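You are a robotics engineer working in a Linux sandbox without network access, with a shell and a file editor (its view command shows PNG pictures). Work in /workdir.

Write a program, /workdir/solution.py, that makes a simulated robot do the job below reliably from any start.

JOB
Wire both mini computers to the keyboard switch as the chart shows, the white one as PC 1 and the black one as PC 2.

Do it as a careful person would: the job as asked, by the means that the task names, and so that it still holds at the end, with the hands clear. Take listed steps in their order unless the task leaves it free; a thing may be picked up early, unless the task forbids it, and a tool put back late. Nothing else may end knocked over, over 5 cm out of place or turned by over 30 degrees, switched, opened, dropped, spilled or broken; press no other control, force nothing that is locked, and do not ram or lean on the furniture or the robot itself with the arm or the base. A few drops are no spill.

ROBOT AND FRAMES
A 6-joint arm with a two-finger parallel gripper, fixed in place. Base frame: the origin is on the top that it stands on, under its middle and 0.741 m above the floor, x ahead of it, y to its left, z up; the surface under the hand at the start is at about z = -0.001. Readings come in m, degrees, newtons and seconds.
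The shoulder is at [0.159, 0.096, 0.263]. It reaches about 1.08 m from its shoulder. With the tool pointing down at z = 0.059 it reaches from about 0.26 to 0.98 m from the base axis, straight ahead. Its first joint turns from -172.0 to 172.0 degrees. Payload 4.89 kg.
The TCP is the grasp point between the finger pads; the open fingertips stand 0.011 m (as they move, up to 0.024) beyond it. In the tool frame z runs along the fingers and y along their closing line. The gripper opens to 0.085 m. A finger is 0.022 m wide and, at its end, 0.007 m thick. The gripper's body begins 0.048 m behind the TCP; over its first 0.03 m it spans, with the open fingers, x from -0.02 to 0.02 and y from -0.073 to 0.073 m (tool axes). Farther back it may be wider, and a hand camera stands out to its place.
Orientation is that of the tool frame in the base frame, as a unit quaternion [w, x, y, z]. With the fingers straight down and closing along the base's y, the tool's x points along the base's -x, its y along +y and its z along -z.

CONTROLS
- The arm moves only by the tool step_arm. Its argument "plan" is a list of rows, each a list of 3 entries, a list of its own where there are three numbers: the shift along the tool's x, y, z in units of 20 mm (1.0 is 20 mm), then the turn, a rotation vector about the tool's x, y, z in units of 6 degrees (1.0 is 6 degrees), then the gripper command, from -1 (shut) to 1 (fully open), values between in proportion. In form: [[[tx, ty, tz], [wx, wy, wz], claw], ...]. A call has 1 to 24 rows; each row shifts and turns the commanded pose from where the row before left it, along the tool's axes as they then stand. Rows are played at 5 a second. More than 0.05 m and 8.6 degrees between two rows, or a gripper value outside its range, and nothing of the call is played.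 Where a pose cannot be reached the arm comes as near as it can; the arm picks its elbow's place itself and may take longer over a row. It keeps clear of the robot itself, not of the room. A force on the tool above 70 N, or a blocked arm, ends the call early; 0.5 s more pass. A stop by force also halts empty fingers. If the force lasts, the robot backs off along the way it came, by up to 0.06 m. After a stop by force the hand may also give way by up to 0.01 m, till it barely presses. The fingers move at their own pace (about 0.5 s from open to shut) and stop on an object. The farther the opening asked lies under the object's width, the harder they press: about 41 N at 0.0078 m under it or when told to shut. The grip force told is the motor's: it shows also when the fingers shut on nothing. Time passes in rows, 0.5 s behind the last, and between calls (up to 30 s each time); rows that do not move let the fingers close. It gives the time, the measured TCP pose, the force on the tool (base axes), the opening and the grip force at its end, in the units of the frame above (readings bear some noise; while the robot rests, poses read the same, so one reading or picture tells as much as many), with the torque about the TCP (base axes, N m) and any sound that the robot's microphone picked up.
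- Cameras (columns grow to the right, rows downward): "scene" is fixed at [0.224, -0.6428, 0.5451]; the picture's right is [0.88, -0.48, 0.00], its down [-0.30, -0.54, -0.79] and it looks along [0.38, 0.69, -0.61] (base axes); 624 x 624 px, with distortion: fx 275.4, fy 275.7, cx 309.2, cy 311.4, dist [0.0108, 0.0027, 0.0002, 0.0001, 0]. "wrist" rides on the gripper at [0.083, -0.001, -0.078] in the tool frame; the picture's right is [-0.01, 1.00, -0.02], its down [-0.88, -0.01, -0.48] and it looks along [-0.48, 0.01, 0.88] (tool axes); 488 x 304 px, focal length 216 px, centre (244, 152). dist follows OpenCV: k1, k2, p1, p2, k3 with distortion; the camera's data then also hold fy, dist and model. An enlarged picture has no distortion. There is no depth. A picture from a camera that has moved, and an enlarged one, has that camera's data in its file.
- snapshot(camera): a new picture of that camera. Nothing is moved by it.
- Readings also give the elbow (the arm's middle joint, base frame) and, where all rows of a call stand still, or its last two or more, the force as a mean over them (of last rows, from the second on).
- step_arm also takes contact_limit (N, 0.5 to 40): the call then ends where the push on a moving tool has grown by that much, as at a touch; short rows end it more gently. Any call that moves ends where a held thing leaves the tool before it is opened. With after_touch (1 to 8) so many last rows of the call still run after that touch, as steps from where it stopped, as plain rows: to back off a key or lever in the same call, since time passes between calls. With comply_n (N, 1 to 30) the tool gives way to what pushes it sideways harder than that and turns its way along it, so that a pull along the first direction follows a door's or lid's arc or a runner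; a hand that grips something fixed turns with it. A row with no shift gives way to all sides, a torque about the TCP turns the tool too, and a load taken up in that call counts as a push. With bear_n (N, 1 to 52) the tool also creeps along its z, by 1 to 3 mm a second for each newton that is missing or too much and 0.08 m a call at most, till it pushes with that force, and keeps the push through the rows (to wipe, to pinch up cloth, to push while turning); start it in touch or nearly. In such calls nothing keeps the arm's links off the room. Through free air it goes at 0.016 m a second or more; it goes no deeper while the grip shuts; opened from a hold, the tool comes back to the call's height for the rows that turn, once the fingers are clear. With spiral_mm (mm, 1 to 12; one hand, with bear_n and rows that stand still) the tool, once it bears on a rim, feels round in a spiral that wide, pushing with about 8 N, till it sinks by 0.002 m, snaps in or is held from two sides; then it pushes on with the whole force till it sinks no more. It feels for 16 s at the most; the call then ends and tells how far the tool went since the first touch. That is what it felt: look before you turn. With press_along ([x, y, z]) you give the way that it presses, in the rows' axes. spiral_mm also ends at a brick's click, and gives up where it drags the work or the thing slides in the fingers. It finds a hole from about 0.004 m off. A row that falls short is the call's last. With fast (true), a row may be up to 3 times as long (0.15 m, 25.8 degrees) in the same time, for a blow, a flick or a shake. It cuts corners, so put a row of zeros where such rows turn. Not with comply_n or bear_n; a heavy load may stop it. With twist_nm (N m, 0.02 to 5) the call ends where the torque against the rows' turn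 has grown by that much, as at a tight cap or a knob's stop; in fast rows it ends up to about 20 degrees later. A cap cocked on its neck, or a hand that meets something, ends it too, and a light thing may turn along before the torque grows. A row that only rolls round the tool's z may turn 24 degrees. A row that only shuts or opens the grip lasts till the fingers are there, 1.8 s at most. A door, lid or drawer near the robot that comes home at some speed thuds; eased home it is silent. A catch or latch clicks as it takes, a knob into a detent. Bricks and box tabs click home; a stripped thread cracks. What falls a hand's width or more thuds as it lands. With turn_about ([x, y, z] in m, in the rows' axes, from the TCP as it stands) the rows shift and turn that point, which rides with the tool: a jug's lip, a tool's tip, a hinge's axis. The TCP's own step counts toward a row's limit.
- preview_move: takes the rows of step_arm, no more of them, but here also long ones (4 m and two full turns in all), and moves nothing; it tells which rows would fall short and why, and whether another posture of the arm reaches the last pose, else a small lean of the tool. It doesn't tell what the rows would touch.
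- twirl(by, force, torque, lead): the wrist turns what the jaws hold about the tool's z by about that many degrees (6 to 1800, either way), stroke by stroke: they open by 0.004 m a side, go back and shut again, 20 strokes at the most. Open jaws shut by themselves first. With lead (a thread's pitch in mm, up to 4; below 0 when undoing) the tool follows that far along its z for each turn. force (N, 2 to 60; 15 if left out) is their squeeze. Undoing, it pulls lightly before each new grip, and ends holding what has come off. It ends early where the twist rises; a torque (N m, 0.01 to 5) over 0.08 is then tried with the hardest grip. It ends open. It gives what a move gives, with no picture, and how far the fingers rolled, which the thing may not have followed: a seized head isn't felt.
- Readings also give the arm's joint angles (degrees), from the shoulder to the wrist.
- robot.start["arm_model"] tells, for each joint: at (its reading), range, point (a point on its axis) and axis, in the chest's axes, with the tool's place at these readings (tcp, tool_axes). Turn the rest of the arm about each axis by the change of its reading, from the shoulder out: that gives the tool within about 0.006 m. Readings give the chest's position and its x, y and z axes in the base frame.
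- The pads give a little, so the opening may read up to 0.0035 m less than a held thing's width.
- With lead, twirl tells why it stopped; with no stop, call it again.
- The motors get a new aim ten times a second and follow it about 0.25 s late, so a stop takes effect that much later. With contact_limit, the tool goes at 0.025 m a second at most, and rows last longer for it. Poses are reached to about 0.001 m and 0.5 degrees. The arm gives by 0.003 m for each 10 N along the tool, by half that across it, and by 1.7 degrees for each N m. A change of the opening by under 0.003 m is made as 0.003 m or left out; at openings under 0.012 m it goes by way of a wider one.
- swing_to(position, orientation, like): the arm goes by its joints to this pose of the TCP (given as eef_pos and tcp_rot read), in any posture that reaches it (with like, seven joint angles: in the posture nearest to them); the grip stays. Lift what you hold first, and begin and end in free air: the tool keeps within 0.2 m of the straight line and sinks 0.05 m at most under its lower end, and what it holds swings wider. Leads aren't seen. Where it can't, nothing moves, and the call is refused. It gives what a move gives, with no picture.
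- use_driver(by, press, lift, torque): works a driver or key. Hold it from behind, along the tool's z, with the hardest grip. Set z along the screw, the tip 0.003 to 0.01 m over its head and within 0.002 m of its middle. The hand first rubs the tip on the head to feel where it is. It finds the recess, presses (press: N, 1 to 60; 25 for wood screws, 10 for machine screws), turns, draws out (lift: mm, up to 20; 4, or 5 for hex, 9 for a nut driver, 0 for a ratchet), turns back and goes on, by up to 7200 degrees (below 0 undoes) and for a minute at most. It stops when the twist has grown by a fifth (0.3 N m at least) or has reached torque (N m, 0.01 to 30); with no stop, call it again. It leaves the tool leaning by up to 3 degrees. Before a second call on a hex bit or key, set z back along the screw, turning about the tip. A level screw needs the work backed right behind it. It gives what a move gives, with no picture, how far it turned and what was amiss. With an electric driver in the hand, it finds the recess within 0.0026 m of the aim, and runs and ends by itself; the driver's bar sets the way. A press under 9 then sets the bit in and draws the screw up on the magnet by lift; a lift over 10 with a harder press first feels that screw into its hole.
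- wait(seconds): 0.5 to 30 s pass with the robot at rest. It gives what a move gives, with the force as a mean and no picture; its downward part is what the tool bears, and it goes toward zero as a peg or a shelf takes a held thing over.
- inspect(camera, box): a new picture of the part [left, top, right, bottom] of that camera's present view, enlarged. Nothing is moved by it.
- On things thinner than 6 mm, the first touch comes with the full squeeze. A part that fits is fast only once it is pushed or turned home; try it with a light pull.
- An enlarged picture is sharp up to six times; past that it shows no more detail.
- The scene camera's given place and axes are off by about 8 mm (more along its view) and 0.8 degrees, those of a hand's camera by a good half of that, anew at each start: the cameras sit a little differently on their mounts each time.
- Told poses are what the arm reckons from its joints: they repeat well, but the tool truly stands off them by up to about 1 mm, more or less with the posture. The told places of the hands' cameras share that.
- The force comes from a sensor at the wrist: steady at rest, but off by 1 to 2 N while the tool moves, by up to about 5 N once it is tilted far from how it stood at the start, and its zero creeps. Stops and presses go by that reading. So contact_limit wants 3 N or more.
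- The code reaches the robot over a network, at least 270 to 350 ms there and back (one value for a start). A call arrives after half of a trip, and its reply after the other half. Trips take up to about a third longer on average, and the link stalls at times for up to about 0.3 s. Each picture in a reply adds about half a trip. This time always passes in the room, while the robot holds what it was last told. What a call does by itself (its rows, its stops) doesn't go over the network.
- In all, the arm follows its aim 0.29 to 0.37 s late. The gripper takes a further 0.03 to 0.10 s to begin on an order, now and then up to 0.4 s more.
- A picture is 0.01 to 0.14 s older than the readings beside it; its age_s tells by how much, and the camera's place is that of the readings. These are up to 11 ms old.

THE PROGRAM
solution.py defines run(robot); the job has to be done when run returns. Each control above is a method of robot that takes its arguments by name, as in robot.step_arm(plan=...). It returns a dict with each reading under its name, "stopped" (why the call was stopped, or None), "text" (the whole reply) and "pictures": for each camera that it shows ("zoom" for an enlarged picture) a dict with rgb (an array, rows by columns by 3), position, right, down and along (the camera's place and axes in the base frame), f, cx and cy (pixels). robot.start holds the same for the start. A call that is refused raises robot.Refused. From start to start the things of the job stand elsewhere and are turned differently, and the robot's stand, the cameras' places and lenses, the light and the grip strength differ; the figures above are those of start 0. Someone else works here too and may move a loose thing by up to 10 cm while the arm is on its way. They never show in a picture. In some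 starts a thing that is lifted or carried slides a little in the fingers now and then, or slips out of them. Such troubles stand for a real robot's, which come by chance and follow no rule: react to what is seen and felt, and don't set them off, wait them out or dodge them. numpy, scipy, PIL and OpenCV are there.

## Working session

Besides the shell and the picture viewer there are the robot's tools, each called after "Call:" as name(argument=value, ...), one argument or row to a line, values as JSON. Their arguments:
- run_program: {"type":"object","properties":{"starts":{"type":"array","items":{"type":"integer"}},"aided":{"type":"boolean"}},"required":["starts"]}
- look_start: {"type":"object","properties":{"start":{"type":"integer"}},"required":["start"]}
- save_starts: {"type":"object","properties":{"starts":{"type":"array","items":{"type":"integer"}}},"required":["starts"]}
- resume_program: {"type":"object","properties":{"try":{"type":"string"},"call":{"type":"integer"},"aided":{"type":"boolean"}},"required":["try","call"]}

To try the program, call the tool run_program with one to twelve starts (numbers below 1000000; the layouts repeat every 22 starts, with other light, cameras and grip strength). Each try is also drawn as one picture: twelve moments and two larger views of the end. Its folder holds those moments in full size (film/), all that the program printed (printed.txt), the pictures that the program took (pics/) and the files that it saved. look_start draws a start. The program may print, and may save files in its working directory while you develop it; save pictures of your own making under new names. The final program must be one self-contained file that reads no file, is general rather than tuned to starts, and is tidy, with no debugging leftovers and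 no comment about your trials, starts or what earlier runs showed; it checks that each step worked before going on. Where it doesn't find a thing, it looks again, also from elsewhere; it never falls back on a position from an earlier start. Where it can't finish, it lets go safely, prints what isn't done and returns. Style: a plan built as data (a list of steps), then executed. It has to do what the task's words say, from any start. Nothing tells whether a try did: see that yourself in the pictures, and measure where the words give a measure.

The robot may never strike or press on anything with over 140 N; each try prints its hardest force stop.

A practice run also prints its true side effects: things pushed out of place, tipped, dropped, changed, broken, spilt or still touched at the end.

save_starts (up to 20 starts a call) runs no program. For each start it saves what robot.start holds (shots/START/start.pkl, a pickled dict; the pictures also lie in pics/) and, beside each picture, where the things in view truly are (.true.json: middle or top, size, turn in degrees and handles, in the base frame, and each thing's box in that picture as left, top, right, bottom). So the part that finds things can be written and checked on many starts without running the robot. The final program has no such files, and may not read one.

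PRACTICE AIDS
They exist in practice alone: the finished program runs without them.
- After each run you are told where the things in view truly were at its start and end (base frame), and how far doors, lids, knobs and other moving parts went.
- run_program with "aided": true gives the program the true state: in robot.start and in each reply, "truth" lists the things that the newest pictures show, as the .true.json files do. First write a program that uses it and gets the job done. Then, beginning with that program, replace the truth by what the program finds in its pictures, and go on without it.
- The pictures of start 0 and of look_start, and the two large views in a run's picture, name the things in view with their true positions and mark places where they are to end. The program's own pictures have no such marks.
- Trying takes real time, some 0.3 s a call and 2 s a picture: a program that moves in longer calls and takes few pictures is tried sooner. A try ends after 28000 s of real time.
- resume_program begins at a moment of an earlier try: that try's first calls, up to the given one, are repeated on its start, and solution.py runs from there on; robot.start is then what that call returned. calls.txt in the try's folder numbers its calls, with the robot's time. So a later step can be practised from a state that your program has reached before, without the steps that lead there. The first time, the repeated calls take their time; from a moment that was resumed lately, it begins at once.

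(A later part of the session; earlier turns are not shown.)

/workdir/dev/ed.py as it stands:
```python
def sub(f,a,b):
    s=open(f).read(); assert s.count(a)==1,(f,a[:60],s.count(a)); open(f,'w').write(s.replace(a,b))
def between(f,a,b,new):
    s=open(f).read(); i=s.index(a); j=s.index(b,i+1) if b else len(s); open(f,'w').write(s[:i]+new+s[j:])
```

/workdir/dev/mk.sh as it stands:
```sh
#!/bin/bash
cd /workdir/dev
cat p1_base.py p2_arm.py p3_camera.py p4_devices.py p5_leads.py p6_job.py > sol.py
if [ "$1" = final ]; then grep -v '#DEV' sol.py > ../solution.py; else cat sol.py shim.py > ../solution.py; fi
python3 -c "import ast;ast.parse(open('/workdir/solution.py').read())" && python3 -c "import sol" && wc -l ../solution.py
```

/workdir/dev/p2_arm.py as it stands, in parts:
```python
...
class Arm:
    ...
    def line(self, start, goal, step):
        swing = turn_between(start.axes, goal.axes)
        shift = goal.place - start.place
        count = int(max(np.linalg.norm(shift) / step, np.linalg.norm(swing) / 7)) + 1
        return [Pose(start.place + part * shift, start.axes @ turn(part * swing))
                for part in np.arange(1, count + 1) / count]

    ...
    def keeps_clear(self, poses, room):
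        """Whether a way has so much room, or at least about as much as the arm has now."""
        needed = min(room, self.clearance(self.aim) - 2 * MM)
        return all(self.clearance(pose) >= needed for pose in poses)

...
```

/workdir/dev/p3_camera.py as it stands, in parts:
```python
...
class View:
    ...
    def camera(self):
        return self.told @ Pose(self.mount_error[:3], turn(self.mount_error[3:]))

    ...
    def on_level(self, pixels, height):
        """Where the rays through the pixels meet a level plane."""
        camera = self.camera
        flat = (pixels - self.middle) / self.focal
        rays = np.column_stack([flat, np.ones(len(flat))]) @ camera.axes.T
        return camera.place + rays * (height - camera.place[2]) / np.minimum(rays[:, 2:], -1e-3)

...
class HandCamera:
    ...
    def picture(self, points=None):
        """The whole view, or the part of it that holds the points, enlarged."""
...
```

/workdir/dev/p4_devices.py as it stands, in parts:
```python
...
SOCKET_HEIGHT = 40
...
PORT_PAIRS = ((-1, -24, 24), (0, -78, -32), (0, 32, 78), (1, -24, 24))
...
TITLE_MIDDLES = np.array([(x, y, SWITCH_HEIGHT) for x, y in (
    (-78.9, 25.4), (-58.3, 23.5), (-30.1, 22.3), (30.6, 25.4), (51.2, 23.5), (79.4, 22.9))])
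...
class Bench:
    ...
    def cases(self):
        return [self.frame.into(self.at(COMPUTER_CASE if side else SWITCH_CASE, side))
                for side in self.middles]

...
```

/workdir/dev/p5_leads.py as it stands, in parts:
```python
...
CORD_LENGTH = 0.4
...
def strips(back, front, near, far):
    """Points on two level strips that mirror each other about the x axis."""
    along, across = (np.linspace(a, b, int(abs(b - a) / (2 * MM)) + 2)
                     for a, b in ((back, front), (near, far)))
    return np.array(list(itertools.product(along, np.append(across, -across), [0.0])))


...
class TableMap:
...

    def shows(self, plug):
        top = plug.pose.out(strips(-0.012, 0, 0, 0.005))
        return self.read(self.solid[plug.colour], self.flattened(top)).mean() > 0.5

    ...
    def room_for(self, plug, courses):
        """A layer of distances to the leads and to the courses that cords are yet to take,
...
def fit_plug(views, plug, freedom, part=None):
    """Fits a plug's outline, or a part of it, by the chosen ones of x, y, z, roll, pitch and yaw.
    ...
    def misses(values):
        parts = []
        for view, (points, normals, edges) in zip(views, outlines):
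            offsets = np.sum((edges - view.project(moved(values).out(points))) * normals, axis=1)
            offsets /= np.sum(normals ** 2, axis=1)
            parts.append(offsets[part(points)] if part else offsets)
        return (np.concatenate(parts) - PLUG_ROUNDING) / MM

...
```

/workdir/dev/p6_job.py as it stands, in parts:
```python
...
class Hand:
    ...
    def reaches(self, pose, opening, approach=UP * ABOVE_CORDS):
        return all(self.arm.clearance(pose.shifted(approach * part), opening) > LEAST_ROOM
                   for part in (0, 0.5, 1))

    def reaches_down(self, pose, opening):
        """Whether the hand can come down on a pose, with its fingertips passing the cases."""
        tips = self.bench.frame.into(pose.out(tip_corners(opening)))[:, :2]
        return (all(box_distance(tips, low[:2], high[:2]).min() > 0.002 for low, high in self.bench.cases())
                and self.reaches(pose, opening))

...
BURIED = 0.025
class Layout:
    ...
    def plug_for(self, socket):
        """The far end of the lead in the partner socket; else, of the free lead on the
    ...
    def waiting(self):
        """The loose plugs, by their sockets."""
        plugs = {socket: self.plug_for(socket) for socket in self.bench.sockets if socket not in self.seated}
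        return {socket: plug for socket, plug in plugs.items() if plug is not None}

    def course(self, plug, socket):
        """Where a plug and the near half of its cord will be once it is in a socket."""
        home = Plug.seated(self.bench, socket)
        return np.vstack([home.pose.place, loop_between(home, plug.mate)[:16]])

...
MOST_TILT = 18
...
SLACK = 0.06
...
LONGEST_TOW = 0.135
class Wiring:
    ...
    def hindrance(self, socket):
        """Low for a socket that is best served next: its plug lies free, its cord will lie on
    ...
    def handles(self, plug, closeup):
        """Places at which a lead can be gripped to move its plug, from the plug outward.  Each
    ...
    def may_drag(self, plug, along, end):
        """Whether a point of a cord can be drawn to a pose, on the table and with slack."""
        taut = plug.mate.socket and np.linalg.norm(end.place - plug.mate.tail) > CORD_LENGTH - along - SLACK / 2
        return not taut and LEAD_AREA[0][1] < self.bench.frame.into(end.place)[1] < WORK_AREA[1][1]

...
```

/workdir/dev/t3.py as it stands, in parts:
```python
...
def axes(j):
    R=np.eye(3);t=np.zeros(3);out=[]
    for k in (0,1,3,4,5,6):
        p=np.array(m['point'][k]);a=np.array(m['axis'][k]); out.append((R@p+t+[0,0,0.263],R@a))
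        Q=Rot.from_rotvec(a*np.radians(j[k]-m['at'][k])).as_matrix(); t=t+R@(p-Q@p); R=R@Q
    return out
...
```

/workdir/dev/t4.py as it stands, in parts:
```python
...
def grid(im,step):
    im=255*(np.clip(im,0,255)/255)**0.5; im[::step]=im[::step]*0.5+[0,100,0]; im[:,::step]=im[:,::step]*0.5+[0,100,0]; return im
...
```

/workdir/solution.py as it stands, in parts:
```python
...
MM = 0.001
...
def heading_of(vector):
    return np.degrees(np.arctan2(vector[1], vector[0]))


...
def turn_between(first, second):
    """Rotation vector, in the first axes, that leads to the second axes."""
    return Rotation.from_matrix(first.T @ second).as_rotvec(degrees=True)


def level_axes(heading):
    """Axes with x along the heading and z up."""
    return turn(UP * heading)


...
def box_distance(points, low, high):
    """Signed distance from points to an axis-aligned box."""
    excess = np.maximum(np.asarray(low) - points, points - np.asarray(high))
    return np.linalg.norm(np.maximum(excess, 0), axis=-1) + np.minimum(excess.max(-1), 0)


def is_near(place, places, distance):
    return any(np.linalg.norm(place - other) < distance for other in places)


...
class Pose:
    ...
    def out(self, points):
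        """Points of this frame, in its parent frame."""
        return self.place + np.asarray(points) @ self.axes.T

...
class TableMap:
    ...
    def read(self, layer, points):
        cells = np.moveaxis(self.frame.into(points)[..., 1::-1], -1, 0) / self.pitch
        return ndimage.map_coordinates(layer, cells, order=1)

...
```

```bash
cd /workdir && sed -n 1440,1870p solution.py
```

```text
                loose = overview.loose_plugs(colour, seated)[:4 - len(seated)]
                if len(seated + loose) == 4:
                    overview.pair_up(seated + loose, self.may_pair)
                    self.loose += loose
                    missing.remove(colour)
            if not missing:
                break
        self.overview.mark_tongues(self.loose)

    def plug_for(self, socket):
        """The far end of the lead in the partner socket; else, of the free lead on the
        socket's side, the end that leaves its loop uncrossed.  None if it was not found."""
        partner = self.partner[socket]
        plugs = [plug for plug in self.loose if plug.colour == socket.colour
                 and plug.mate.socket is (partner if partner in self.seated else None)]
        if len(plugs) < 2:
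            return next(iter(plugs), None)
        right = self.bench.frame.axes[:, 0]
        side = self.bench.frame.into(socket.pose.place)[0]
        plug = max(plugs, key=lambda plug: side * (plug.pose.place + plug.mate.pose.place) @ right)
        anticlockwise = np.cross(plug.cord, np.roll(plug.cord, -1, axis=0))[:, 2].sum() > 0
        on_left = (partner.pose.place - socket.pose.place) @ right > 0
        return plug if anticlockwise == on_left else plug.mate

    def waiting(self):
        """The loose plugs, by their sockets."""
        plugs = {socket: self.plug_for(socket) for socket in self.bench.sockets if socket not in self.seated}
        return {socket: plug for socket, plug in plugs.items() if plug is not None}

    def course(self, plug, socket):
        """Where a plug and the near half of its cord will be once it is in a socket."""
        home = Plug.seated(self.bench, socket)
        return np.vstack([home.pose.place, loop_between(home, plug.mate)[:16]])

    def room_for(self, plug):
        return self.overview.room_for(plug, [self.course(other, socket)
                                             for socket, other in self.waiting().items() if other is not plug])

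    def buried_by(self, socket):
        """The sockets whose loose plugs would come to lie under the lead for a socket."""
        waiting = self.waiting()
        course = self.course(waiting.pop(socket), socket)[:, :2] if socket in waiting else []
        return [other for other, plug in waiting.items() if is_near(plug.pose.place[:2], course, BURIED)]

    def disturbance(self, plug, socket):
        """How much the other loose plugs would be swept or covered if one went to a socket."""
        home = Plug.seated(self.bench, socket)
        before, after = loop_between(plug, plug.mate), loop_between(home, plug.mate)
        swept = np.linspace(before, after, 8)[1:, 8:24].reshape(-1, 3)

        def nearness(other, points, radius):
            return max(1 - np.linalg.norm((points - other.pose.place)[:, :2], axis=1).min() / radius, 0)

        return sum(3 * nearness(other, after[:16], 0.045) + nearness(other, swept, 0.03)
                   + 5 * nearness(other, np.array([home.pose.place, home.tail]), 0.07)
                   for other in self.loose if other is not plug)

    def view_from_above(self, place, heading, aside=0):
        """A picture of the table about a place, and the map of it."""
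        bench = self.bench
        heading = bench.inward + np.clip(wrap(heading - bench.inward), -60, 60)
        self.camera.face(place + aside, heading, 0, 0.2, sight=24)
        view = self.camera.picture(Pose(place, level_axes(heading)).out(strips(-0.045, 0.045, 0.04, 0.04)))
        middle = np.append(bench.frame.into(place)[:2], 0.002)
        return view, TableMap(bench, [view], (middle - (0.06, 0.06, 0), middle + (0.06, 0.06, 0)), MM)

    def look_closely(self, plug):
        """Measures a loose plug's place and tilt from beside and above.  Gives the map about it,
        and whether the plug could be seen there."""
        place = plug.pose.place
        right, inward, _ = self.bench.frame.axes.T
        aside = toward(plug.pose.heading + 90) * 0.13
        aside *= np.sign(aside @ (right * np.sign(0.2 - self.bench.frame.into(place)[0]) - 8 * inward))
        (side, side_map), (top, closeup) = (self.view_from_above(place, plug.pose.heading, shift)
                                            for shift in (aside, 0))
        closeup.mark_hanging(side_map)
        closeup.mark_tongues(other for other in self.loose if other is not plug)
        seen = next((seen for seen in closeup.loose_plugs(plug.colour, self.seated.values())
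                     if np.linalg.norm(seen.pose.place - place) < 0.014), None)
        if seen is None:
            return closeup, False
        plug.size = seen.size
        plug.pose, _ = fit_plug([top], seen, (0, 1, 5))
        tilted, share = fit_plug([side, top], plug, range(6))
        if abs(turn_between(plug.pose.axes, tilted.axes)[0]) < LEAST_VISIBLE_ROLL:
            tilted, share = fit_plug([side, top], plug, (0, 1, 2, 4, 5))
        rise = tilted.place[2] - plug.pose.place[2]
        if share > 0.6 and rise > -2 * MM and (tilted.axes[2, 2] < np.cos(np.radians(2)) or rise > 1.5 * MM):
            plug.pose = tilted
        return closeup, True


# ------------------------------------------------------------------ wiring

WORK_AREA = ((-0.32, -0.26, -1), (0.42, -0.06, 1))
MOST_TILT = 18
OVER_CORDS = 0.005
SLACK = 0.06
STIFF_END = 0.035
LONGEST_TOW = 0.135


class Wiring:
    """Carries out the steps of the plan."""

    def __init__(self, arm, camera, bench):
        self.arm, self.bench = arm, bench
        self.hand = Hand(arm, camera, bench)
        self.layout = Layout(arm, camera, bench)
        self.missed_at = []
        self.picked_at = []
        self.moved_at = []
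        self.tipping_rolls = itertools.cycle([(-55, -45, -35), (55, 45, 35)])

    def grasp_for(self, plug, socket, closeup):
        """Tool pose and opening that take a plug as it lies so that it can go into a socket:
        by its sides or, if it lies half rolled over, by two opposite edges."""
        frames = (plug.pose @ Pose(axes=turn([side * plug.diagonal_roll, 0, 0])) for side in (0, 1, -1))
        frame = next((frame for frame in frames if frame.axes[2, 2] > np.cos(np.radians(MOST_TILT))), None)
        if frame is None or closeup.covers(plug):
            return None
        for opening in closeup.openings(frame, plug.width_for(frame)):
            for lean in LEANS if plug.on_edge else self.hand.leans_for(socket):
                goal = tip_pose(frame, lean, opening, self.bench.table)
                if self.hand.reaches_down(goal, opening) and (
                        plug.on_edge or self.hand.reaches_socket(socket, plug.pose.inverse() @ goal)):
                    return goal, opening
        return None

    def hindrance(self, socket):
        """Low for a socket that is best served next: its plug lies free, its cord will lie on
        no other plug, or it needs the room that later plugs will take."""
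        plug = self.layout.plug_for(socket)
        if plug is None:
            return 0 if socket in self.layout.seated else 20
        if not self.hand.holds_for(socket):
            return -5
        blocked = self.grasp_for(plug, socket, self.layout.overview) is None
        depth = -self.bench.frame.into(plug.pose.place)[1]
        return self.layout.disturbance(plug, socket) + 0.7 * blocked + depth

    def suits(self, spot, plug, holds):
        """Whether a plug could lie at a pose and be taken from there with one of the holds."""
        return (box_distance(self.bench.frame.into(spot.place), *WORK_AREA) < 0
                and not (plug.mate.socket
                         and np.linalg.norm(spot.place - plug.mate.tail) > CORD_LENGTH - SLACK)
                and any(self.hand.reaches((spot @ hold).shifted(-UP * 2 * MM), 0.04) for hold in holds))

    def free_spots(self, plug, socket):
        """Poses on the open table for a plug, the roomiest and nearest first."""
        overview, holds = self.layout.overview, self.hand.holds_for(socket)
        room, spots = self.layout.room_for(plug), []
        for back, aside in itertools.product(np.arange(0.07, 0.25, 0.015), np.arange(-0.3, 0.3, 0.015)):
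            place = np.append(socket.pose.out((-back, aside, 0))[:2], self.bench.table + plug.size[2] / 2)
            spot = Pose(place, socket.pose.axes)
            body, *cord = overview.read(room, spot.out([(-0.02 * i, 0, 0) for i in range(5)]))
            way = np.linalg.norm(place - plug.pose.place) + np.linalg.norm(place - socket.pose.place)
            path = [point for point in np.linspace(place, plug.pose.place, 80)
                    if np.linalg.norm(point - plug.pose.place) > 0.03]
            crosses = overview.read(overview.taken, path or [place]).max() > 0.5
            spots.append((0.05 * way + 0.015 * crosses - min(body, 0.035) - 0.5 * min(*cord, 0.012), spot))
        spots.sort(key=lambda pair: pair[0])
        return (spot for _, spot in spots if self.suits(spot, plug, holds))

    def straighten(self, plug, socket, hold):
        """Draws the held plug's cord gently taut along the fronts, which takes kinks out."""
        start = plug.mate.tail + UP * 0.03
        line = Pose(start, level_axes(heading_of(socket.pose.out((-0.09, 0, 0)) - start)))
        slack, taut = (line @ hold.shifted((CORD_LENGTH + more, 0, 0)) for more in (-SLACK, SLACK))
        if plug.mate.socket and all(self.hand.reaches(end, self.arm.opening) for end in (slack, taut)):
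            self.arm.travel(slack, 0.02, contact_limit=SNAG_FORCE)
            self.arm.slide(taut, 0.002, contact_limit=3)
            self.arm.slide(slack)

    def set_aside(self, plug, socket, hold):
        """Lays the held plug on the open table.  One that its cord had stood on edge is let go
        from a tilt, to either side by turns."""
        rolls = (0, 25, -25)
        if plug.on_edge or abs(plug.pose.axes[2, 1]) > plug.pose.axes[2, 2]:
            self.straighten(plug, socket, hold)
            rolls = next(self.tipping_rolls)
        goals = (spot @ Pose(UP * (0.0015 + 0.0002 * abs(roll)), turn([roll, 0, 0])) @ hold
                 for spot in self.free_spots(plug, socket) for roll in rolls)
        beneath = self.arm.aim.shifted(-UP * ABOVE_CORDS)
        goal = next((goal for goal in goals if self.hand.reaches(goal, self.arm.opening + 0.012)), beneath)
        self.hand.put_down(goal)

    def handles(self, plug, closeup):
        """Places at which a lead can be gripped to move its plug, from the plug outward.  Each
        is its distance along the lead, its frame, the openings that fit and the fingers' level."""
        table, overview = self.bench.table, self.layout.overview
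        level = Pose(plug.pose.place, level_axes(plug.pose.heading))
        behind = plug.size[0] / 2 + FINGER_HALF_WIDTH + 0.002
        if not closeup.covers(plug):
            yield 0, level, closeup.openings(level, plug.size[1], over_cords=True), table + OVER_CORDS
            sleeve = level.shifted(-level.axes[:, 0] * behind)
            yield behind, sleeve, closeup.cord_openings(sleeve, plug.colour), table
        for index in range(2, int(0.6 * len(plug.cord))):
            frame = Pose(plug.cord[index], level_axes(heading_of(plug.cord[index - 1] - plug.cord[index + 1])))
            yield behind + index * CORD_STEP, frame, overview.cord_openings(frame, plug.colour), table

    def may_drag(self, plug, along, end):
        """Whether a point of a cord can be drawn to a pose, on the table and with slack."""
        taut = plug.mate.socket and np.linalg.norm(end.place - plug.mate.tail) > CORD_LENGTH - along - SLACK / 2
        return not taut and LEAD_AREA[0][1] < self.bench.frame.into(end.place)[1] < WORK_AREA[1][1]

    def towing_ends(self, plug, socket, along, frame, room):
        """Where a point of the cord could be drawn to so that the plug follows into the open."""
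        holds, ends = self.hand.holds_for(socket), []
        hanging = [point for seated in self.layout.seated.values() if seated.cord is not None
                   for point in seated.cord[:HANGING_STEPS]]
        for swing, way in itertools.product(range(-60, 61, 20), (0.03, 0.05, 0.07, 0.1, 0.13)):
            axes = level_axes(heading_of(plug.pose.place - frame.place) + swing)
            spot = Pose(plug.pose.place - axes[:, 0] * way, axes)
            end = Pose(np.append(spot.out((-along, 0, 0))[:2], frame.place[2]), axes)
            crosses = any(is_near(point, hanging, 0.01) for point in np.linspace(frame.place, end.place, 10))
            cost = (0.06 * way + 5e-5 * abs(swing) + 0.015 * crosses
                    - min(self.layout.overview.read(room, [spot.place])[0], 0.035))
            if self.may_drag(plug, along, end) and np.linalg.norm(end.place - frame.place) < LONGEST_TOW:
                ends.append((cost, spot, end))
        ends.sort(key=lambda option: option[0])
        return (end for _, spot, end in ends if self.suits(spot, plug, holds))

    def parting_ends(self, plug, along, frame, room):
        """Where a point of the cord could be drawn to so that it parts from the other cords."""
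        def roominess(end):
            return np.minimum(self.layout.overview.read(room, np.linspace(plug.tail, end.place, 12)), 0.025).sum()

        outward = heading_of(frame.place - plug.tail)
        ends = (frame.shifted(0.05 * toward(outward + swing)) for swing in range(-90, 91, 30))
        return sorted((end for end in ends if self.may_drag(plug, along, end)), key=roominess, reverse=True)

    def lead_grips(self, plug, socket, closeup):
        """Ways to move a plug that have not been tried: the handle's distance along the lead and
        its frame, the tool in that frame, the opening, and where the frame is to be drawn to."""
        room = self.layout.room_for(plug)
        for towing, (along, frame, openings, level) in itertools.product((True, False), self.handles(plug, closeup)):
            for opening, lean, facing in itertools.product(openings, (0, 15), (0, 180)):
                goal = tip_pose(frame @ Pose(axes=level_axes(facing)), lean, opening, level)
                if is_near(frame.place, self.moved_at, 0.012) or not self.hand.reaches_down(goal, opening):
                    continue
                if along < STIFF_END:
                    ends = [frame @ Pose((-along, 0, 0))]
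                elif towing:
                    ends = self.towing_ends(plug, socket, along, frame, room)
                else:
                    ends = self.parting_ends(plug, along, frame, room)
                grip = frame.inverse() @ goal
                end = next((end for end in ends if self.hand.reaches(end @ grip, opening)), None)
                if end is not None:
                    yield along, frame, grip, opening, end

    def free_up(self, plug, socket, closeup):
        """Moves a plug that cannot be taken as it lies to the open table."""
        hand, arm = self.hand, self.arm
        for along, frame, grip, opening, end in self.lead_grips(plug, socket, closeup):
            self.moved_at.append(frame.place)
            by_cord = along > STIFF_END
            if by_cord:
                _, around = self.layout.view_from_above(frame.place, (frame @ grip).heading)
                frame = around.centred_on_cord(frame, plug.colour)
                opening = next(iter(around.cord_openings(frame, plug.colour)), None)
                if opening is None:
                    continue
            hand.grip_at(frame @ grip, opening, to_table=along > 0)
            if arm.opening < MM:
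                raise Failed("the fingers missed the lead")
            hand.move((frame @ grip).shifted(UP * 0.012), 0.005)
            arm.slide((end @ grip).shifted(UP * 0.012), contact_limit=SNAG_FORCE)
            if by_cord:
                arm.slide(arm.aim.shifted(-UP * 0.009), 0.004, contact_limit=4)
                return hand.release(0.018)
            arm.slide(arm.aim.shifted(UP * (ABOVE_CORDS - 0.012)), contact_limit=SNAG_FORCE)
            return self.set_aside(plug, socket, grip.shifted((-along, 0, 0)))
        self.picked_at.clear()
        self.moved_at.clear()
        raise Failed("the plug cannot be freed")

    def fetch(self, socket, first):
        """Ends with the right plug for a socket in the hand, held so that it can go into first."""
        for _ in range(4):
            plug = self.layout.plug_for(socket)
            if plug is None:
                raise Failed("its plug was not found")
            closeup, seen = self.layout.look_closely(plug)
            grasp = self.grasp_for(plug, first, closeup) if seen else None
            if not seen and not is_near(plug.pose.place, self.missed_at, 0.01):
                self.missed_at.append(plug.pose.place)
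            elif grasp is None or is_near(plug.pose.place, self.picked_at, 0.003):
                self.free_up(plug, first, closeup)
            else:
                self.picked_at.append(plug.pose.place)
                self.hand.pick(plug, *grasp)
                self.picked_at.pop()
                if not plug.on_edge:
                    return plug
                self.set_aside(plug, first, self.hand.hold)
            self.layout.survey()
        raise Failed("the plug could not be brought into the open")

    def way_round(self, socket):
        """For a socket that the upright hand cannot reach: a free socket in which the plug
        can be taken anew, and the rolled hold for that."""
        spare = [other for other in self.bench.sockets if other.colour == socket.colour
                 and other not in self.layout.seated and self.hand.holds_for(other)]
        spare.sort(key=lambda other: np.linalg.norm(other.pose.place - socket.pose.place))
        for other, lean, side in itertools.product(spare, DIAGONAL_LEANS, (1, -1)):
            hold = diagonal_hold(Plug.seated(self.bench, socket), lean, side)
            if self.hand.reaches_socket(socket, hold) and self.hand.reaches_socket(other, hold):
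                return other, hold
        raise Failed("the hand cannot reach the socket")

    def move_aside(self, socket):
        """Step: lays the plug for a socket where no other lead will bury it."""
        self.set_aside(self.fetch(socket, socket), socket, self.hand.hold)

    def connect(self, socket):
        """Step: brings the right plug into a socket."""
        hand, layout = self.hand, self.layout
        if socket not in layout.seated:
            first, hold = (socket, None) if hand.holds_for(socket) else self.way_round(socket)
            plug = self.fetch(socket, first)
            try:
                snapped = hand.insert(first)
                if hold is not None:
                    hand.take_from(first, hold)
                    snapped = hand.insert(socket)
            except SETBACKS:
                if hand.is_holding():
                    self.set_aside(plug, first, hand.hold)
                else:
                    # A lost plug may have stayed in either socket; the next survey looks.
                    layout.note_seated(first)
                    layout.note_seated(socket)
                raise
            layout.note_seated(socket)
            if snapped:
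                layout.home.add(socket)
        self.confirm(socket)

    def confirm(self, socket):
        """Step: makes sure that the plug in a socket is fully home."""
        layout = self.layout
        gap = layout.gap_at(socket)
        if gap is not None and gap < 0.0015 and socket in layout.home:
            return
        layout.note_empty(socket)
        if gap is None:
            raise Failed("the socket is empty")
        try:
            snapped = self.hand.press_home(socket)
        finally:
            layout.note_seated(socket)
        gap = layout.gap_at(socket)
        if gap is None or gap > (0.0015 if snapped else 0.0008):
            raise Failed("the plug is not fully home")
        layout.home.add(socket)

    def let_go(self):
        """Eases the hand off whatever it is at, lays down what it holds and lifts it clear."""
        arm = self.arm
        arm.slide(arm.pose)
        if self.hand.is_holding():
            arm.slide(arm.aim.shifted(-UP * ABOVE_CORDS), 0.004, contact_limit=4)
        self.hand.release(max(arm.opening + 0.008, 0.02))


# -------------------------------------------------------------------- plan

TRIES = {"move_aside": 1, "connect": 6, "confirm": 1}
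ROUNDS = 3


@dataclass(eq=False)
class Step:
    action: str
    socket: Socket
    failures: int = 0


def build_plan(layout):
    """A plug for each socket that has none yet, then a last check of them all."""
    sockets = layout.bench.sockets
    return ([Step(action, socket) for socket in sockets if socket not in layout.home
             for action in ("move_aside", "connect")] + [Step("confirm", socket) for socket in sockets])


def next_step(plan, wiring):
    """The plugs may go in in any order, so the way that the leads now lie decides it.  A plug
    is moved aside only if the next connection would bury it."""
    steps = {action: [step for step in plan if step.action == action] for action in TRIES}
    if not steps["connect"]:
        return next(iter(steps["confirm"]), None)
    wiring.layout.survey()
    best = min(steps["connect"], key=lambda step: wiring.hindrance(step.socket) + 0.1 * step.failures ** 2)
    buried = wiring.layout.buried_by(best.socket)
    return next((step for step in steps["move_aside"] if step.socket in buried), best)


def execute(plan, wiring):
    while (step := next_step(plan, wiring)) is not None:
        try:
            getattr(wiring, step.action)(step.socket)
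        except SETBACKS as reason:
            print(f"{step.socket}: {reason}")
            wiring.let_go()
            step.failures += 1
            if step.failures < TRIES[step.action]:
                continue
        plan.remove(step)


def run(robot):
    arm = Arm(robot)
    camera = HandCamera(robot, arm)
    bench = measure_bench(arm, camera)
    if bench is None:
        print("Not done: nothing is wired, as the devices could not be found and measured.")
        return
    wiring = Wiring(arm, camera, bench)
    for _ in range(ROUNDS):
        try:
            execute(build_plan(wiring.layout), wiring)
        except SETBACKS as reason:
            print(f"The leads could not be looked at: {reason}")
        wiring.let_go()
        left_open = [str(socket) for socket in bench.sockets if socket not in wiring.layout.home]
        if not left_open:
            print("Done: all eight plugs are home.")
            return
    print(f"Not done: {', '.join(left_open)}.")
```

```bash
cd /workdir && awk 'length>108 {print NR": "length": "$0}' solution.py; python3 - <<'E'
import ast,collections,re
src=open('/workdir/solution.py').read()
t=ast.parse(src)
names=[]
for n in ast.walk(t):
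    if isinstance(n,(ast.FunctionDef,ast.ClassDef)): names.append(n.name)
for n in t.body:
    if isinstance(n,ast.Assign):
        for x in n.targets:
            if isinstance(x,ast.Name): names.append(x.id)
for n in ast.walk(t):
    if isinstance(n,ast.Attribute) and isinstance(n.ctx,ast.Store): names.append(n.attr)
for n in set(names):
    if len(re.findall(r'\b'+n+r'\b',src))<2: print('unused',n)
# unused locals
for f in ast.walk(t):
    if isinstance(f,ast.FunctionDef):
        st={x.id for x in ast.walk(f) if isinstance(x,ast.Name) and isinstance(x.ctx,ast.Store)}|{a.arg for a in f.args.args}
        ld={x.id for x in ast.walk(f) if isinstance(x,ast.Name) and isinstance(x.ctx,ast.Load)}
        u=st-ld-{'_','self','cls'}
        if u: print(f.name,u)
E
```

```text
584: 110:         place = grid[0, 0] + (right * middles[blob, 0] - inward * middles[blob, 1]) * pitch * bench.scale * MM
1247: 116:             pose, share = fit_plug([view], replace(plug, pose=plug.pose @ Pose((-slip, 0, 0))), (0,), beside_sleeve)
1466: 109:         plugs = {socket: self.plug_for(socket) for socket in self.bench.sockets if socket not in self.seated}
1476: 111:                                              for socket, other in self.waiting().items() if other is not plug])
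1527: 109:         if share > 0.6 and rise > -2 * MM and (tilted.axes[2, 2] < np.cos(np.radians(2)) or rise > 1.5 * MM):
1638: 111:             frame = Pose(plug.cord[index], level_axes(heading_of(plug.cord[index - 1] - plug.cord[index + 1])))
1643: 112:         taut = plug.mate.socket and np.linalg.norm(end.place - plug.mate.tail) > CORD_LENGTH - along - SLACK / 2
1655: 109:             crosses = any(is_near(point, hanging, 0.01) for point in np.linspace(frame.place, end.place, 10))
1666: 114:             return np.minimum(self.layout.overview.read(room, np.linspace(plug.tail, end.place, 12)), 0.025).sum()
1676: 117:         for towing, (along, frame, openings, level) in itertools.product((True, False), self.handles(plug, closeup)):
unused __matmul__
unused on_level
unused __str__
```

```bash
cd /workdir/dev && cat ed.py && grep -n on_level *.py | head; awk 'length>104 {print FILENAME":"FNR": "length": "$0}' p?_*.py
```

```text
def sub(f,a,b):
    s=open(f).read(); assert s.count(a)==1,(f,a[:60],s.count(a)); open(f,'w').write(s.replace(a,b))
def between(f,a,b,new):
    s=open(f).read(); i=s.index(a); j=s.index(b,i+1) if b else len(s); open(f,'w').write(s[:i]+new+s[j:])
p3_camera.py:27:    def on_level(self, pixels, height):
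sol.py:360:    def on_level(self, pixels, height):
p2_arm.py:131: 105:                   + np.linalg.norm(turn_between(pose.axes, other.axes)) * 0.004 for other in self.barred]
p4_devices.py:142: 110:         place = grid[0, 0] + (right * middles[blob, 0] - inward * middles[blob, 1]) * pitch * bench.scale * MM
p4_devices.py:237: 106:     NOMINAL = np.vstack([TITLE_MIDDLES, [(x, 0, SOCKET_HEIGHT) for pair in PORT_PAIRS for x in pair[1:]]])
p5_leads.py:162: 108:         return max(frames, key=lambda frame: self.read(self.solid[colour], frame.out(line)).mean().round(1))
p5_leads.py:238: 111:             plug.costs = (ways[plug][mate][0], min(w[0] for o, w in ways[plug].items() if o is not mate))  #DEV
p5_leads.py:293: 108:         fit = optimize.least_squares(lambda values: np.append(np.nan_to_num(misses(values)), 0.05 * values),
p6_job.py:77: 108:         return (all(box_distance(tips, low[:2], high[:2]).min() > 0.002 for low, high in self.bench.cases())
p6_job.py:130: 162:         log('grip rise %.1f F%.1f open %.1f (%.1f) %.0fN' % (rise / MM, arm.force[2], arm.opening / MM, plug.size[1] / MM, SPY.log[-1][2]['gripper_force']))  #DEV
p6_job.py:148: 116:             pose, share = fit_plug([view], replace(plug, pose=plug.pose @ Pose((-slip, 0, 0))), (0,), beside_sleeve)
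p6_job.py:190: 134:             trace += ' %.1f/%.0f,%.0f,%.0f' % (left / MM, pushing, force @ np.cross(UP, inward), force[2]) + '*' * arm.snapped()  #DEV
p6_job.py:209: 128:             log('at', np.round(Plug.seated(self.bench, socket).pose.into((arm.pose @ self.hold.inverse()).place) / MM, 1))  #DEV
p6_job.py:229: 106:         top = next((top for top in tops if arm.keeps_clear(arm.line(arm.aim, top, 0.02), 0.015)), arm.aim)
p6_job.py:322: 117:             log('gap', np.round(plug.pose.into(pose.place) / MM, 1)[:2], round(share, 2), dev_truth(plug.pose))  #DEV
p6_job.py:375: 109:         plugs = {socket: self.plug_for(socket) for socket in self.bench.sockets if socket not in self.seated}
p6_job.py:385: 111:                                              for socket, other in self.waiting().items() if other is not plug])
p6_job.py:391: 105:         return [other for other, plug in waiting.items() if is_near(plug.pose.place[:2], course, BURIED)]
p6_job.py:411: 107:         view = self.camera.picture(Pose(place, level_axes(heading)).out(strips(-0.045, 0.045, 0.04, 0.04)))
p6_job.py:437: 109:         if share > 0.6 and rise > -2 * MM and (tilted.axes[2, 2] < np.cos(np.radians(2)) or rise > 1.5 * MM):
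p6_job.py:468: 107:         frame = next((frame for frame in frames if frame.axes[2, 2] > np.cos(np.radians(MOST_TILT))), None)
p6_job.py:504: 106:             place = np.append(socket.pose.out((-back, aside, 0))[:2], self.bench.table + plug.size[2] / 2)
p6_job.py:511: 107:             spots.append((0.05 * way + 0.015 * crosses - min(body, 0.035) - 0.5 * min(*cord, 0.012), spot))
p6_job.py:536: 107:         goal = next((goal for goal in goals if self.hand.reaches(goal, self.arm.opening + 0.012)), beneath)
p6_job.py:537: 109:         log('aside', np.round(self.bench.frame.into(goal.place)[:2], 3), 'beneath' * (goal is beneath))  #DEV
p6_job.py:551: 111:             frame = Pose(plug.cord[index], level_axes(heading_of(plug.cord[index - 1] - plug.cord[index + 1])))
p6_job.py:556: 112:         taut = plug.mate.socket and np.linalg.norm(end.place - plug.mate.tail) > CORD_LENGTH - along - SLACK / 2
p6_job.py:568: 109:             crosses = any(is_near(point, hanging, 0.01) for point in np.linspace(frame.place, end.place, 10))
p6_job.py:571: 105:             if self.may_drag(plug, along, end) and np.linalg.norm(end.place - frame.place) < LONGEST_TOW:
p6_job.py:579: 114:             return np.minimum(self.layout.overview.read(room, np.linspace(plug.tail, end.place, 12)), 0.025).sum()
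p6_job.py:583: 108:         return sorted((end for end in ends if self.may_drag(plug, along, end)), key=roominess, reverse=True)
p6_job.py:589: 117:         for towing, (along, frame, openings, level) in itertools.product((True, False), self.handles(plug, closeup)):
p6_job.py:592: 107:                 if is_near(frame.place, self.moved_at, 0.012) or not self.hand.reaches_down(goal, opening):
p6_job.py:611: 126:             log('free up', round(along, 3), np.round(self.bench.frame.into([frame.place, end.place])[:, :2].ravel(), 3))  #DEV
p6_job.py:751: 147:     log('order', ' '.join('%d:%.2f' % (wiring.bench.sockets.index(step.socket), wiring.hindrance(step.socket)) for step in steps["connect"]))  #DEV
p6_job.py:752: 107:     best = min(steps["connect"], key=lambda step: wiring.hindrance(step.socket) + 0.1 * step.failures ** 2)
```

```bash
cd /workdir/dev && mkdir -p bak41 && cp p?_*.py bak41/ && python3 - <<'E'
from ed import *
between('p3_camera.py','    def on_level(self','    def shows(self','')
sub('p2_arm.py','''                  + np.linalg.norm(turn_between(pose.axes, other.axes)) * 0.004 for other in self.barred]''',
'''                  + np.linalg.norm(turn_between(pose.axes, other.axes)) * 0.004
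                  for other in self.barred]''')
sub('p4_devices.py','''        place = grid[0, 0] + (right * middles[blob, 0] - inward * middles[blob, 1]) * pitch * bench.scale * MM''',
'''        across, down = middles[blob] * pitch * bench.scale * MM
        place = grid[0, 0] + right * across - inward * down''')
sub('p4_devices.py','''    NOMINAL = np.vstack([TITLE_MIDDLES, [(x, 0, SOCKET_HEIGHT) for pair in PORT_PAIRS for x in pair[1:]]])''',
'''    NOMINAL = np.vstack([TITLE_MIDDLES,
                         [(x, 0, SOCKET_HEIGHT) for pair in PORT_PAIRS for x in pair[1:]]])''')
sub('p5_leads.py','''        return max(frames, key=lambda frame: self.read(self.solid[colour], frame.out(line)).mean().round(1))''',
'''        shares = [self.read(self.solid[colour], frame.out(line)).mean().round(1) for frame in frames]
        return frames[np.argmax(shares)]''')
sub('p5_leads.py','''        fit = optimize.least_squares(lambda values: np.append(np.nan_to_num(misses(values)), 0.05 * values),
                                     np.zeros(len(freedom)), loss="cauchy", f_scale=reach / 6)''',
'''        fit = optimize.least_squares(
            lambda values: np.append(np.nan_to_num(misses(values)), 0.05 * values),
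            np.zeros(len(freedom)), loss="cauchy", f_scale=reach / 6)''')
f='p6_job.py'
sub(f,'''        return (all(box_distance(tips, low[:2], high[:2]).min() > 0.002 for low, high in self.bench.cases())
                and self.reaches(pose, opening))''',
'''        room = min(box_distance(tips, low[:2], high[:2]).min() for low, high in self.bench.cases())
        return room > 0.002 and self.reaches(pose, opening)''')
sub(f,'''            pose, share = fit_plug([view], replace(plug, pose=plug.pose @ Pose((-slip, 0, 0))), (0,), beside_sleeve)''',
'''            guess = replace(plug, pose=plug.pose @ Pose((-slip, 0, 0)))
            pose, share = fit_plug([view], guess, (0,), beside_sleeve)''')
sub(f,'''        top = next((top for top in tops if arm.keeps_clear(arm.line(arm.aim, top, 0.02), 0.015)), arm.aim)''',
'''        clear = (top for top in tops if arm.keeps_clear(arm.line(arm.aim, top, 0.02), 0.015))
        top = next(clear, arm.aim)''')
sub(f,'''        plugs = {socket: self.plug_for(socket) for socket in self.bench.sockets if socket not in self.seated}''',
'''        plugs = {socket: self.plug_for(socket)
                 for socket in self.bench.sockets if socket not in self.seated}''')
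sub(f,'''        return self.overview.room_for(plug, [self.course(other, socket)
                                             for socket, other in self.waiting().items() if other is not plug])''',
'''        courses = [self.course(other, socket)
                   for socket, other in self.waiting().items() if other is not plug]
        return self.overview.room_for(plug, courses)''')
sub(f,'''        return [other for other, plug in waiting.items() if is_near(plug.pose.place[:2], course, BURIED)]''',
'''        return [other for other, plug in waiting.items()
                if is_near(plug.pose.place[:2], course, BURIED)]''')
sub(f,'''        view = self.camera.picture(Pose(place, level_axes(heading)).out(strips(-0.045, 0.045, 0.04, 0.04)))''',
'''        border = Pose(place, level_axes(heading)).out(strips(-0.045, 0.045, 0.04, 0.04))
        view = self.camera.picture(border)''')
sub(f,'''        if share > 0.6 and rise > -2 * MM and (tilted.axes[2, 2] < np.cos(np.radians(2)) or rise > 1.5 * MM):''',
'''        propped = tilted.axes[2, 2] < np.cos(np.radians(2)) or rise > 1.5 * MM
        if share > 0.6 and rise > -2 * MM and propped:''')
sub(f,'''        frame = next((frame for frame in frames if frame.axes[2, 2] > np.cos(np.radians(MOST_TILT))), None)''',
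'''        upright = (frame for frame in frames if frame.axes[2, 2] > np.cos(np.radians(MOST_TILT)))
        frame = next(upright, None)''')
sub(f,'''            place = np.append(socket.pose.out((-back, aside, 0))[:2], self.bench.table + plug.size[2] / 2)''',
'''            place = socket.pose.out((-back, aside, 0))
            place[2] = self.bench.table + plug.size[2] / 2''')
sub(f,'''            spots.append((0.05 * way + 0.015 * crosses - min(body, 0.035) - 0.5 * min(*cord, 0.012), spot))''',
'''            cost = 0.05 * way + 0.015 * crosses - min(body, 0.035) - 0.5 * min(*cord, 0.012)
            spots.append((cost, spot))''')
sub(f,'''        goal = next((goal for goal in goals if self.hand.reaches(goal, self.arm.opening + 0.012)), beneath)''',
'''        opening = self.arm.opening + 0.012
        goal = next((goal for goal in goals if self.hand.reaches(goal, opening)), beneath)''')
sub(f,'''            frame = Pose(plug.cord[index], level_axes(heading_of(plug.cord[index - 1] - plug.cord[index + 1])))''',
'''            before, place, after = plug.cord[index - 1:index + 2]
            frame = Pose(place, level_axes(heading_of(before - after)))''')
sub(f,'''        taut = plug.mate.socket and np.linalg.norm(end.place - plug.mate.tail) > CORD_LENGTH - along - SLACK / 2''',
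'''        span = np.linalg.norm(end.place - plug.mate.tail)
        taut = plug.mate.socket and span > CORD_LENGTH - along - SLACK / 2''')
sub(f,'''            crosses = any(is_near(point, hanging, 0.01) for point in np.linspace(frame.place, end.place, 10))''',
'''            path = np.linspace(frame.place, end.place, 10)
            crosses = any(is_near(point, hanging, 0.01) for point in path)''')
sub(f,'''            if self.may_drag(plug, along, end) and np.linalg.norm(end.place - frame.place) < LONGEST_TOW:''',
'''            if self.may_drag(plug, along, end) and is_near(end.place, [frame.place], LONGEST_TOW):''')
sub(f,'''            return np.minimum(self.layout.overview.read(room, np.linspace(plug.tail, end.place, 12)), 0.025).sum()''',
'''            course = np.linspace(plug.tail, end.place, 12)
            return np.minimum(self.layout.overview.read(room, course), 0.025).sum()''')
sub(f,'''        return sorted((end for end in ends if self.may_drag(plug, along, end)), key=roominess, reverse=True)''',
'''        allowed = (end for end in ends if self.may_drag(plug, along, end))
        return sorted(allowed, key=roominess, reverse=True)''')
sub(f,'''        for towing, (along, frame, openings, level) in itertools.product((True, False), self.handles(plug, closeup)):''',
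'''        handles = self.handles(plug, closeup)
        for towing, (along, frame, openings, level) in itertools.product((True, False), handles):''')
sub(f,'''                if is_near(frame.place, self.moved_at, 0.012) or not self.hand.reaches_down(goal, opening):''',
'''                tried = is_near(frame.place, self.moved_at, 0.012)
                if tried or not self.hand.reaches_down(goal, opening):''')
sub(f,'''    best = min(steps["connect"], key=lambda step: wiring.hindrance(step.socket) + 0.1 * step.failures ** 2)''',
'''    best = min(steps["connect"],
               key=lambda step: wiring.hindrance(step.socket) + 0.1 * step.failures ** 2)''')
E
./mk.sh final; awk 'length>104' ../solution.py | wc -l; grep -n "#" ../solution.py; md5sum ../solution.py
```

```text
1887 ../solution.py
0
24:# A picture that makes no sense shows as an error in the arithmetic on it.
28:# ---------------------------------------------------------------- geometry
105:# --------------------------------------------------------------------- arm
334:# ------------------------------------------------------------------ camera
438:# ----------------------------------------------------------------- devices
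439:# Nominal measures in mm, from the foot of the middle of a device's front; their
440:# scale is measured.  The bench frame lies there for the switch: x along the
441:# fronts, y into the sockets.  A device is named by its side: -1, 0 or 1.
801:# ------------------------------------------------------------------- leads
802:# A plug's frame lies in the middle of its body, with x toward its metal tongue.
1100:# -------------------------------------------------------------------- hand
1101:# A hold is the tool's pose in the frame of the plug that it takes.  A gap is
1102:# how far a plug stands off its place in the socket.
1377:# ------------------------------------------------------------------ layout
1537:# ------------------------------------------------------------------ wiring
1787:                    # A lost plug may have stayed in either socket; the next survey looks.
1823:# -------------------------------------------------------------------- plan
57916ac76ff2fd34cb95f63720caab52  ../solution.py
```

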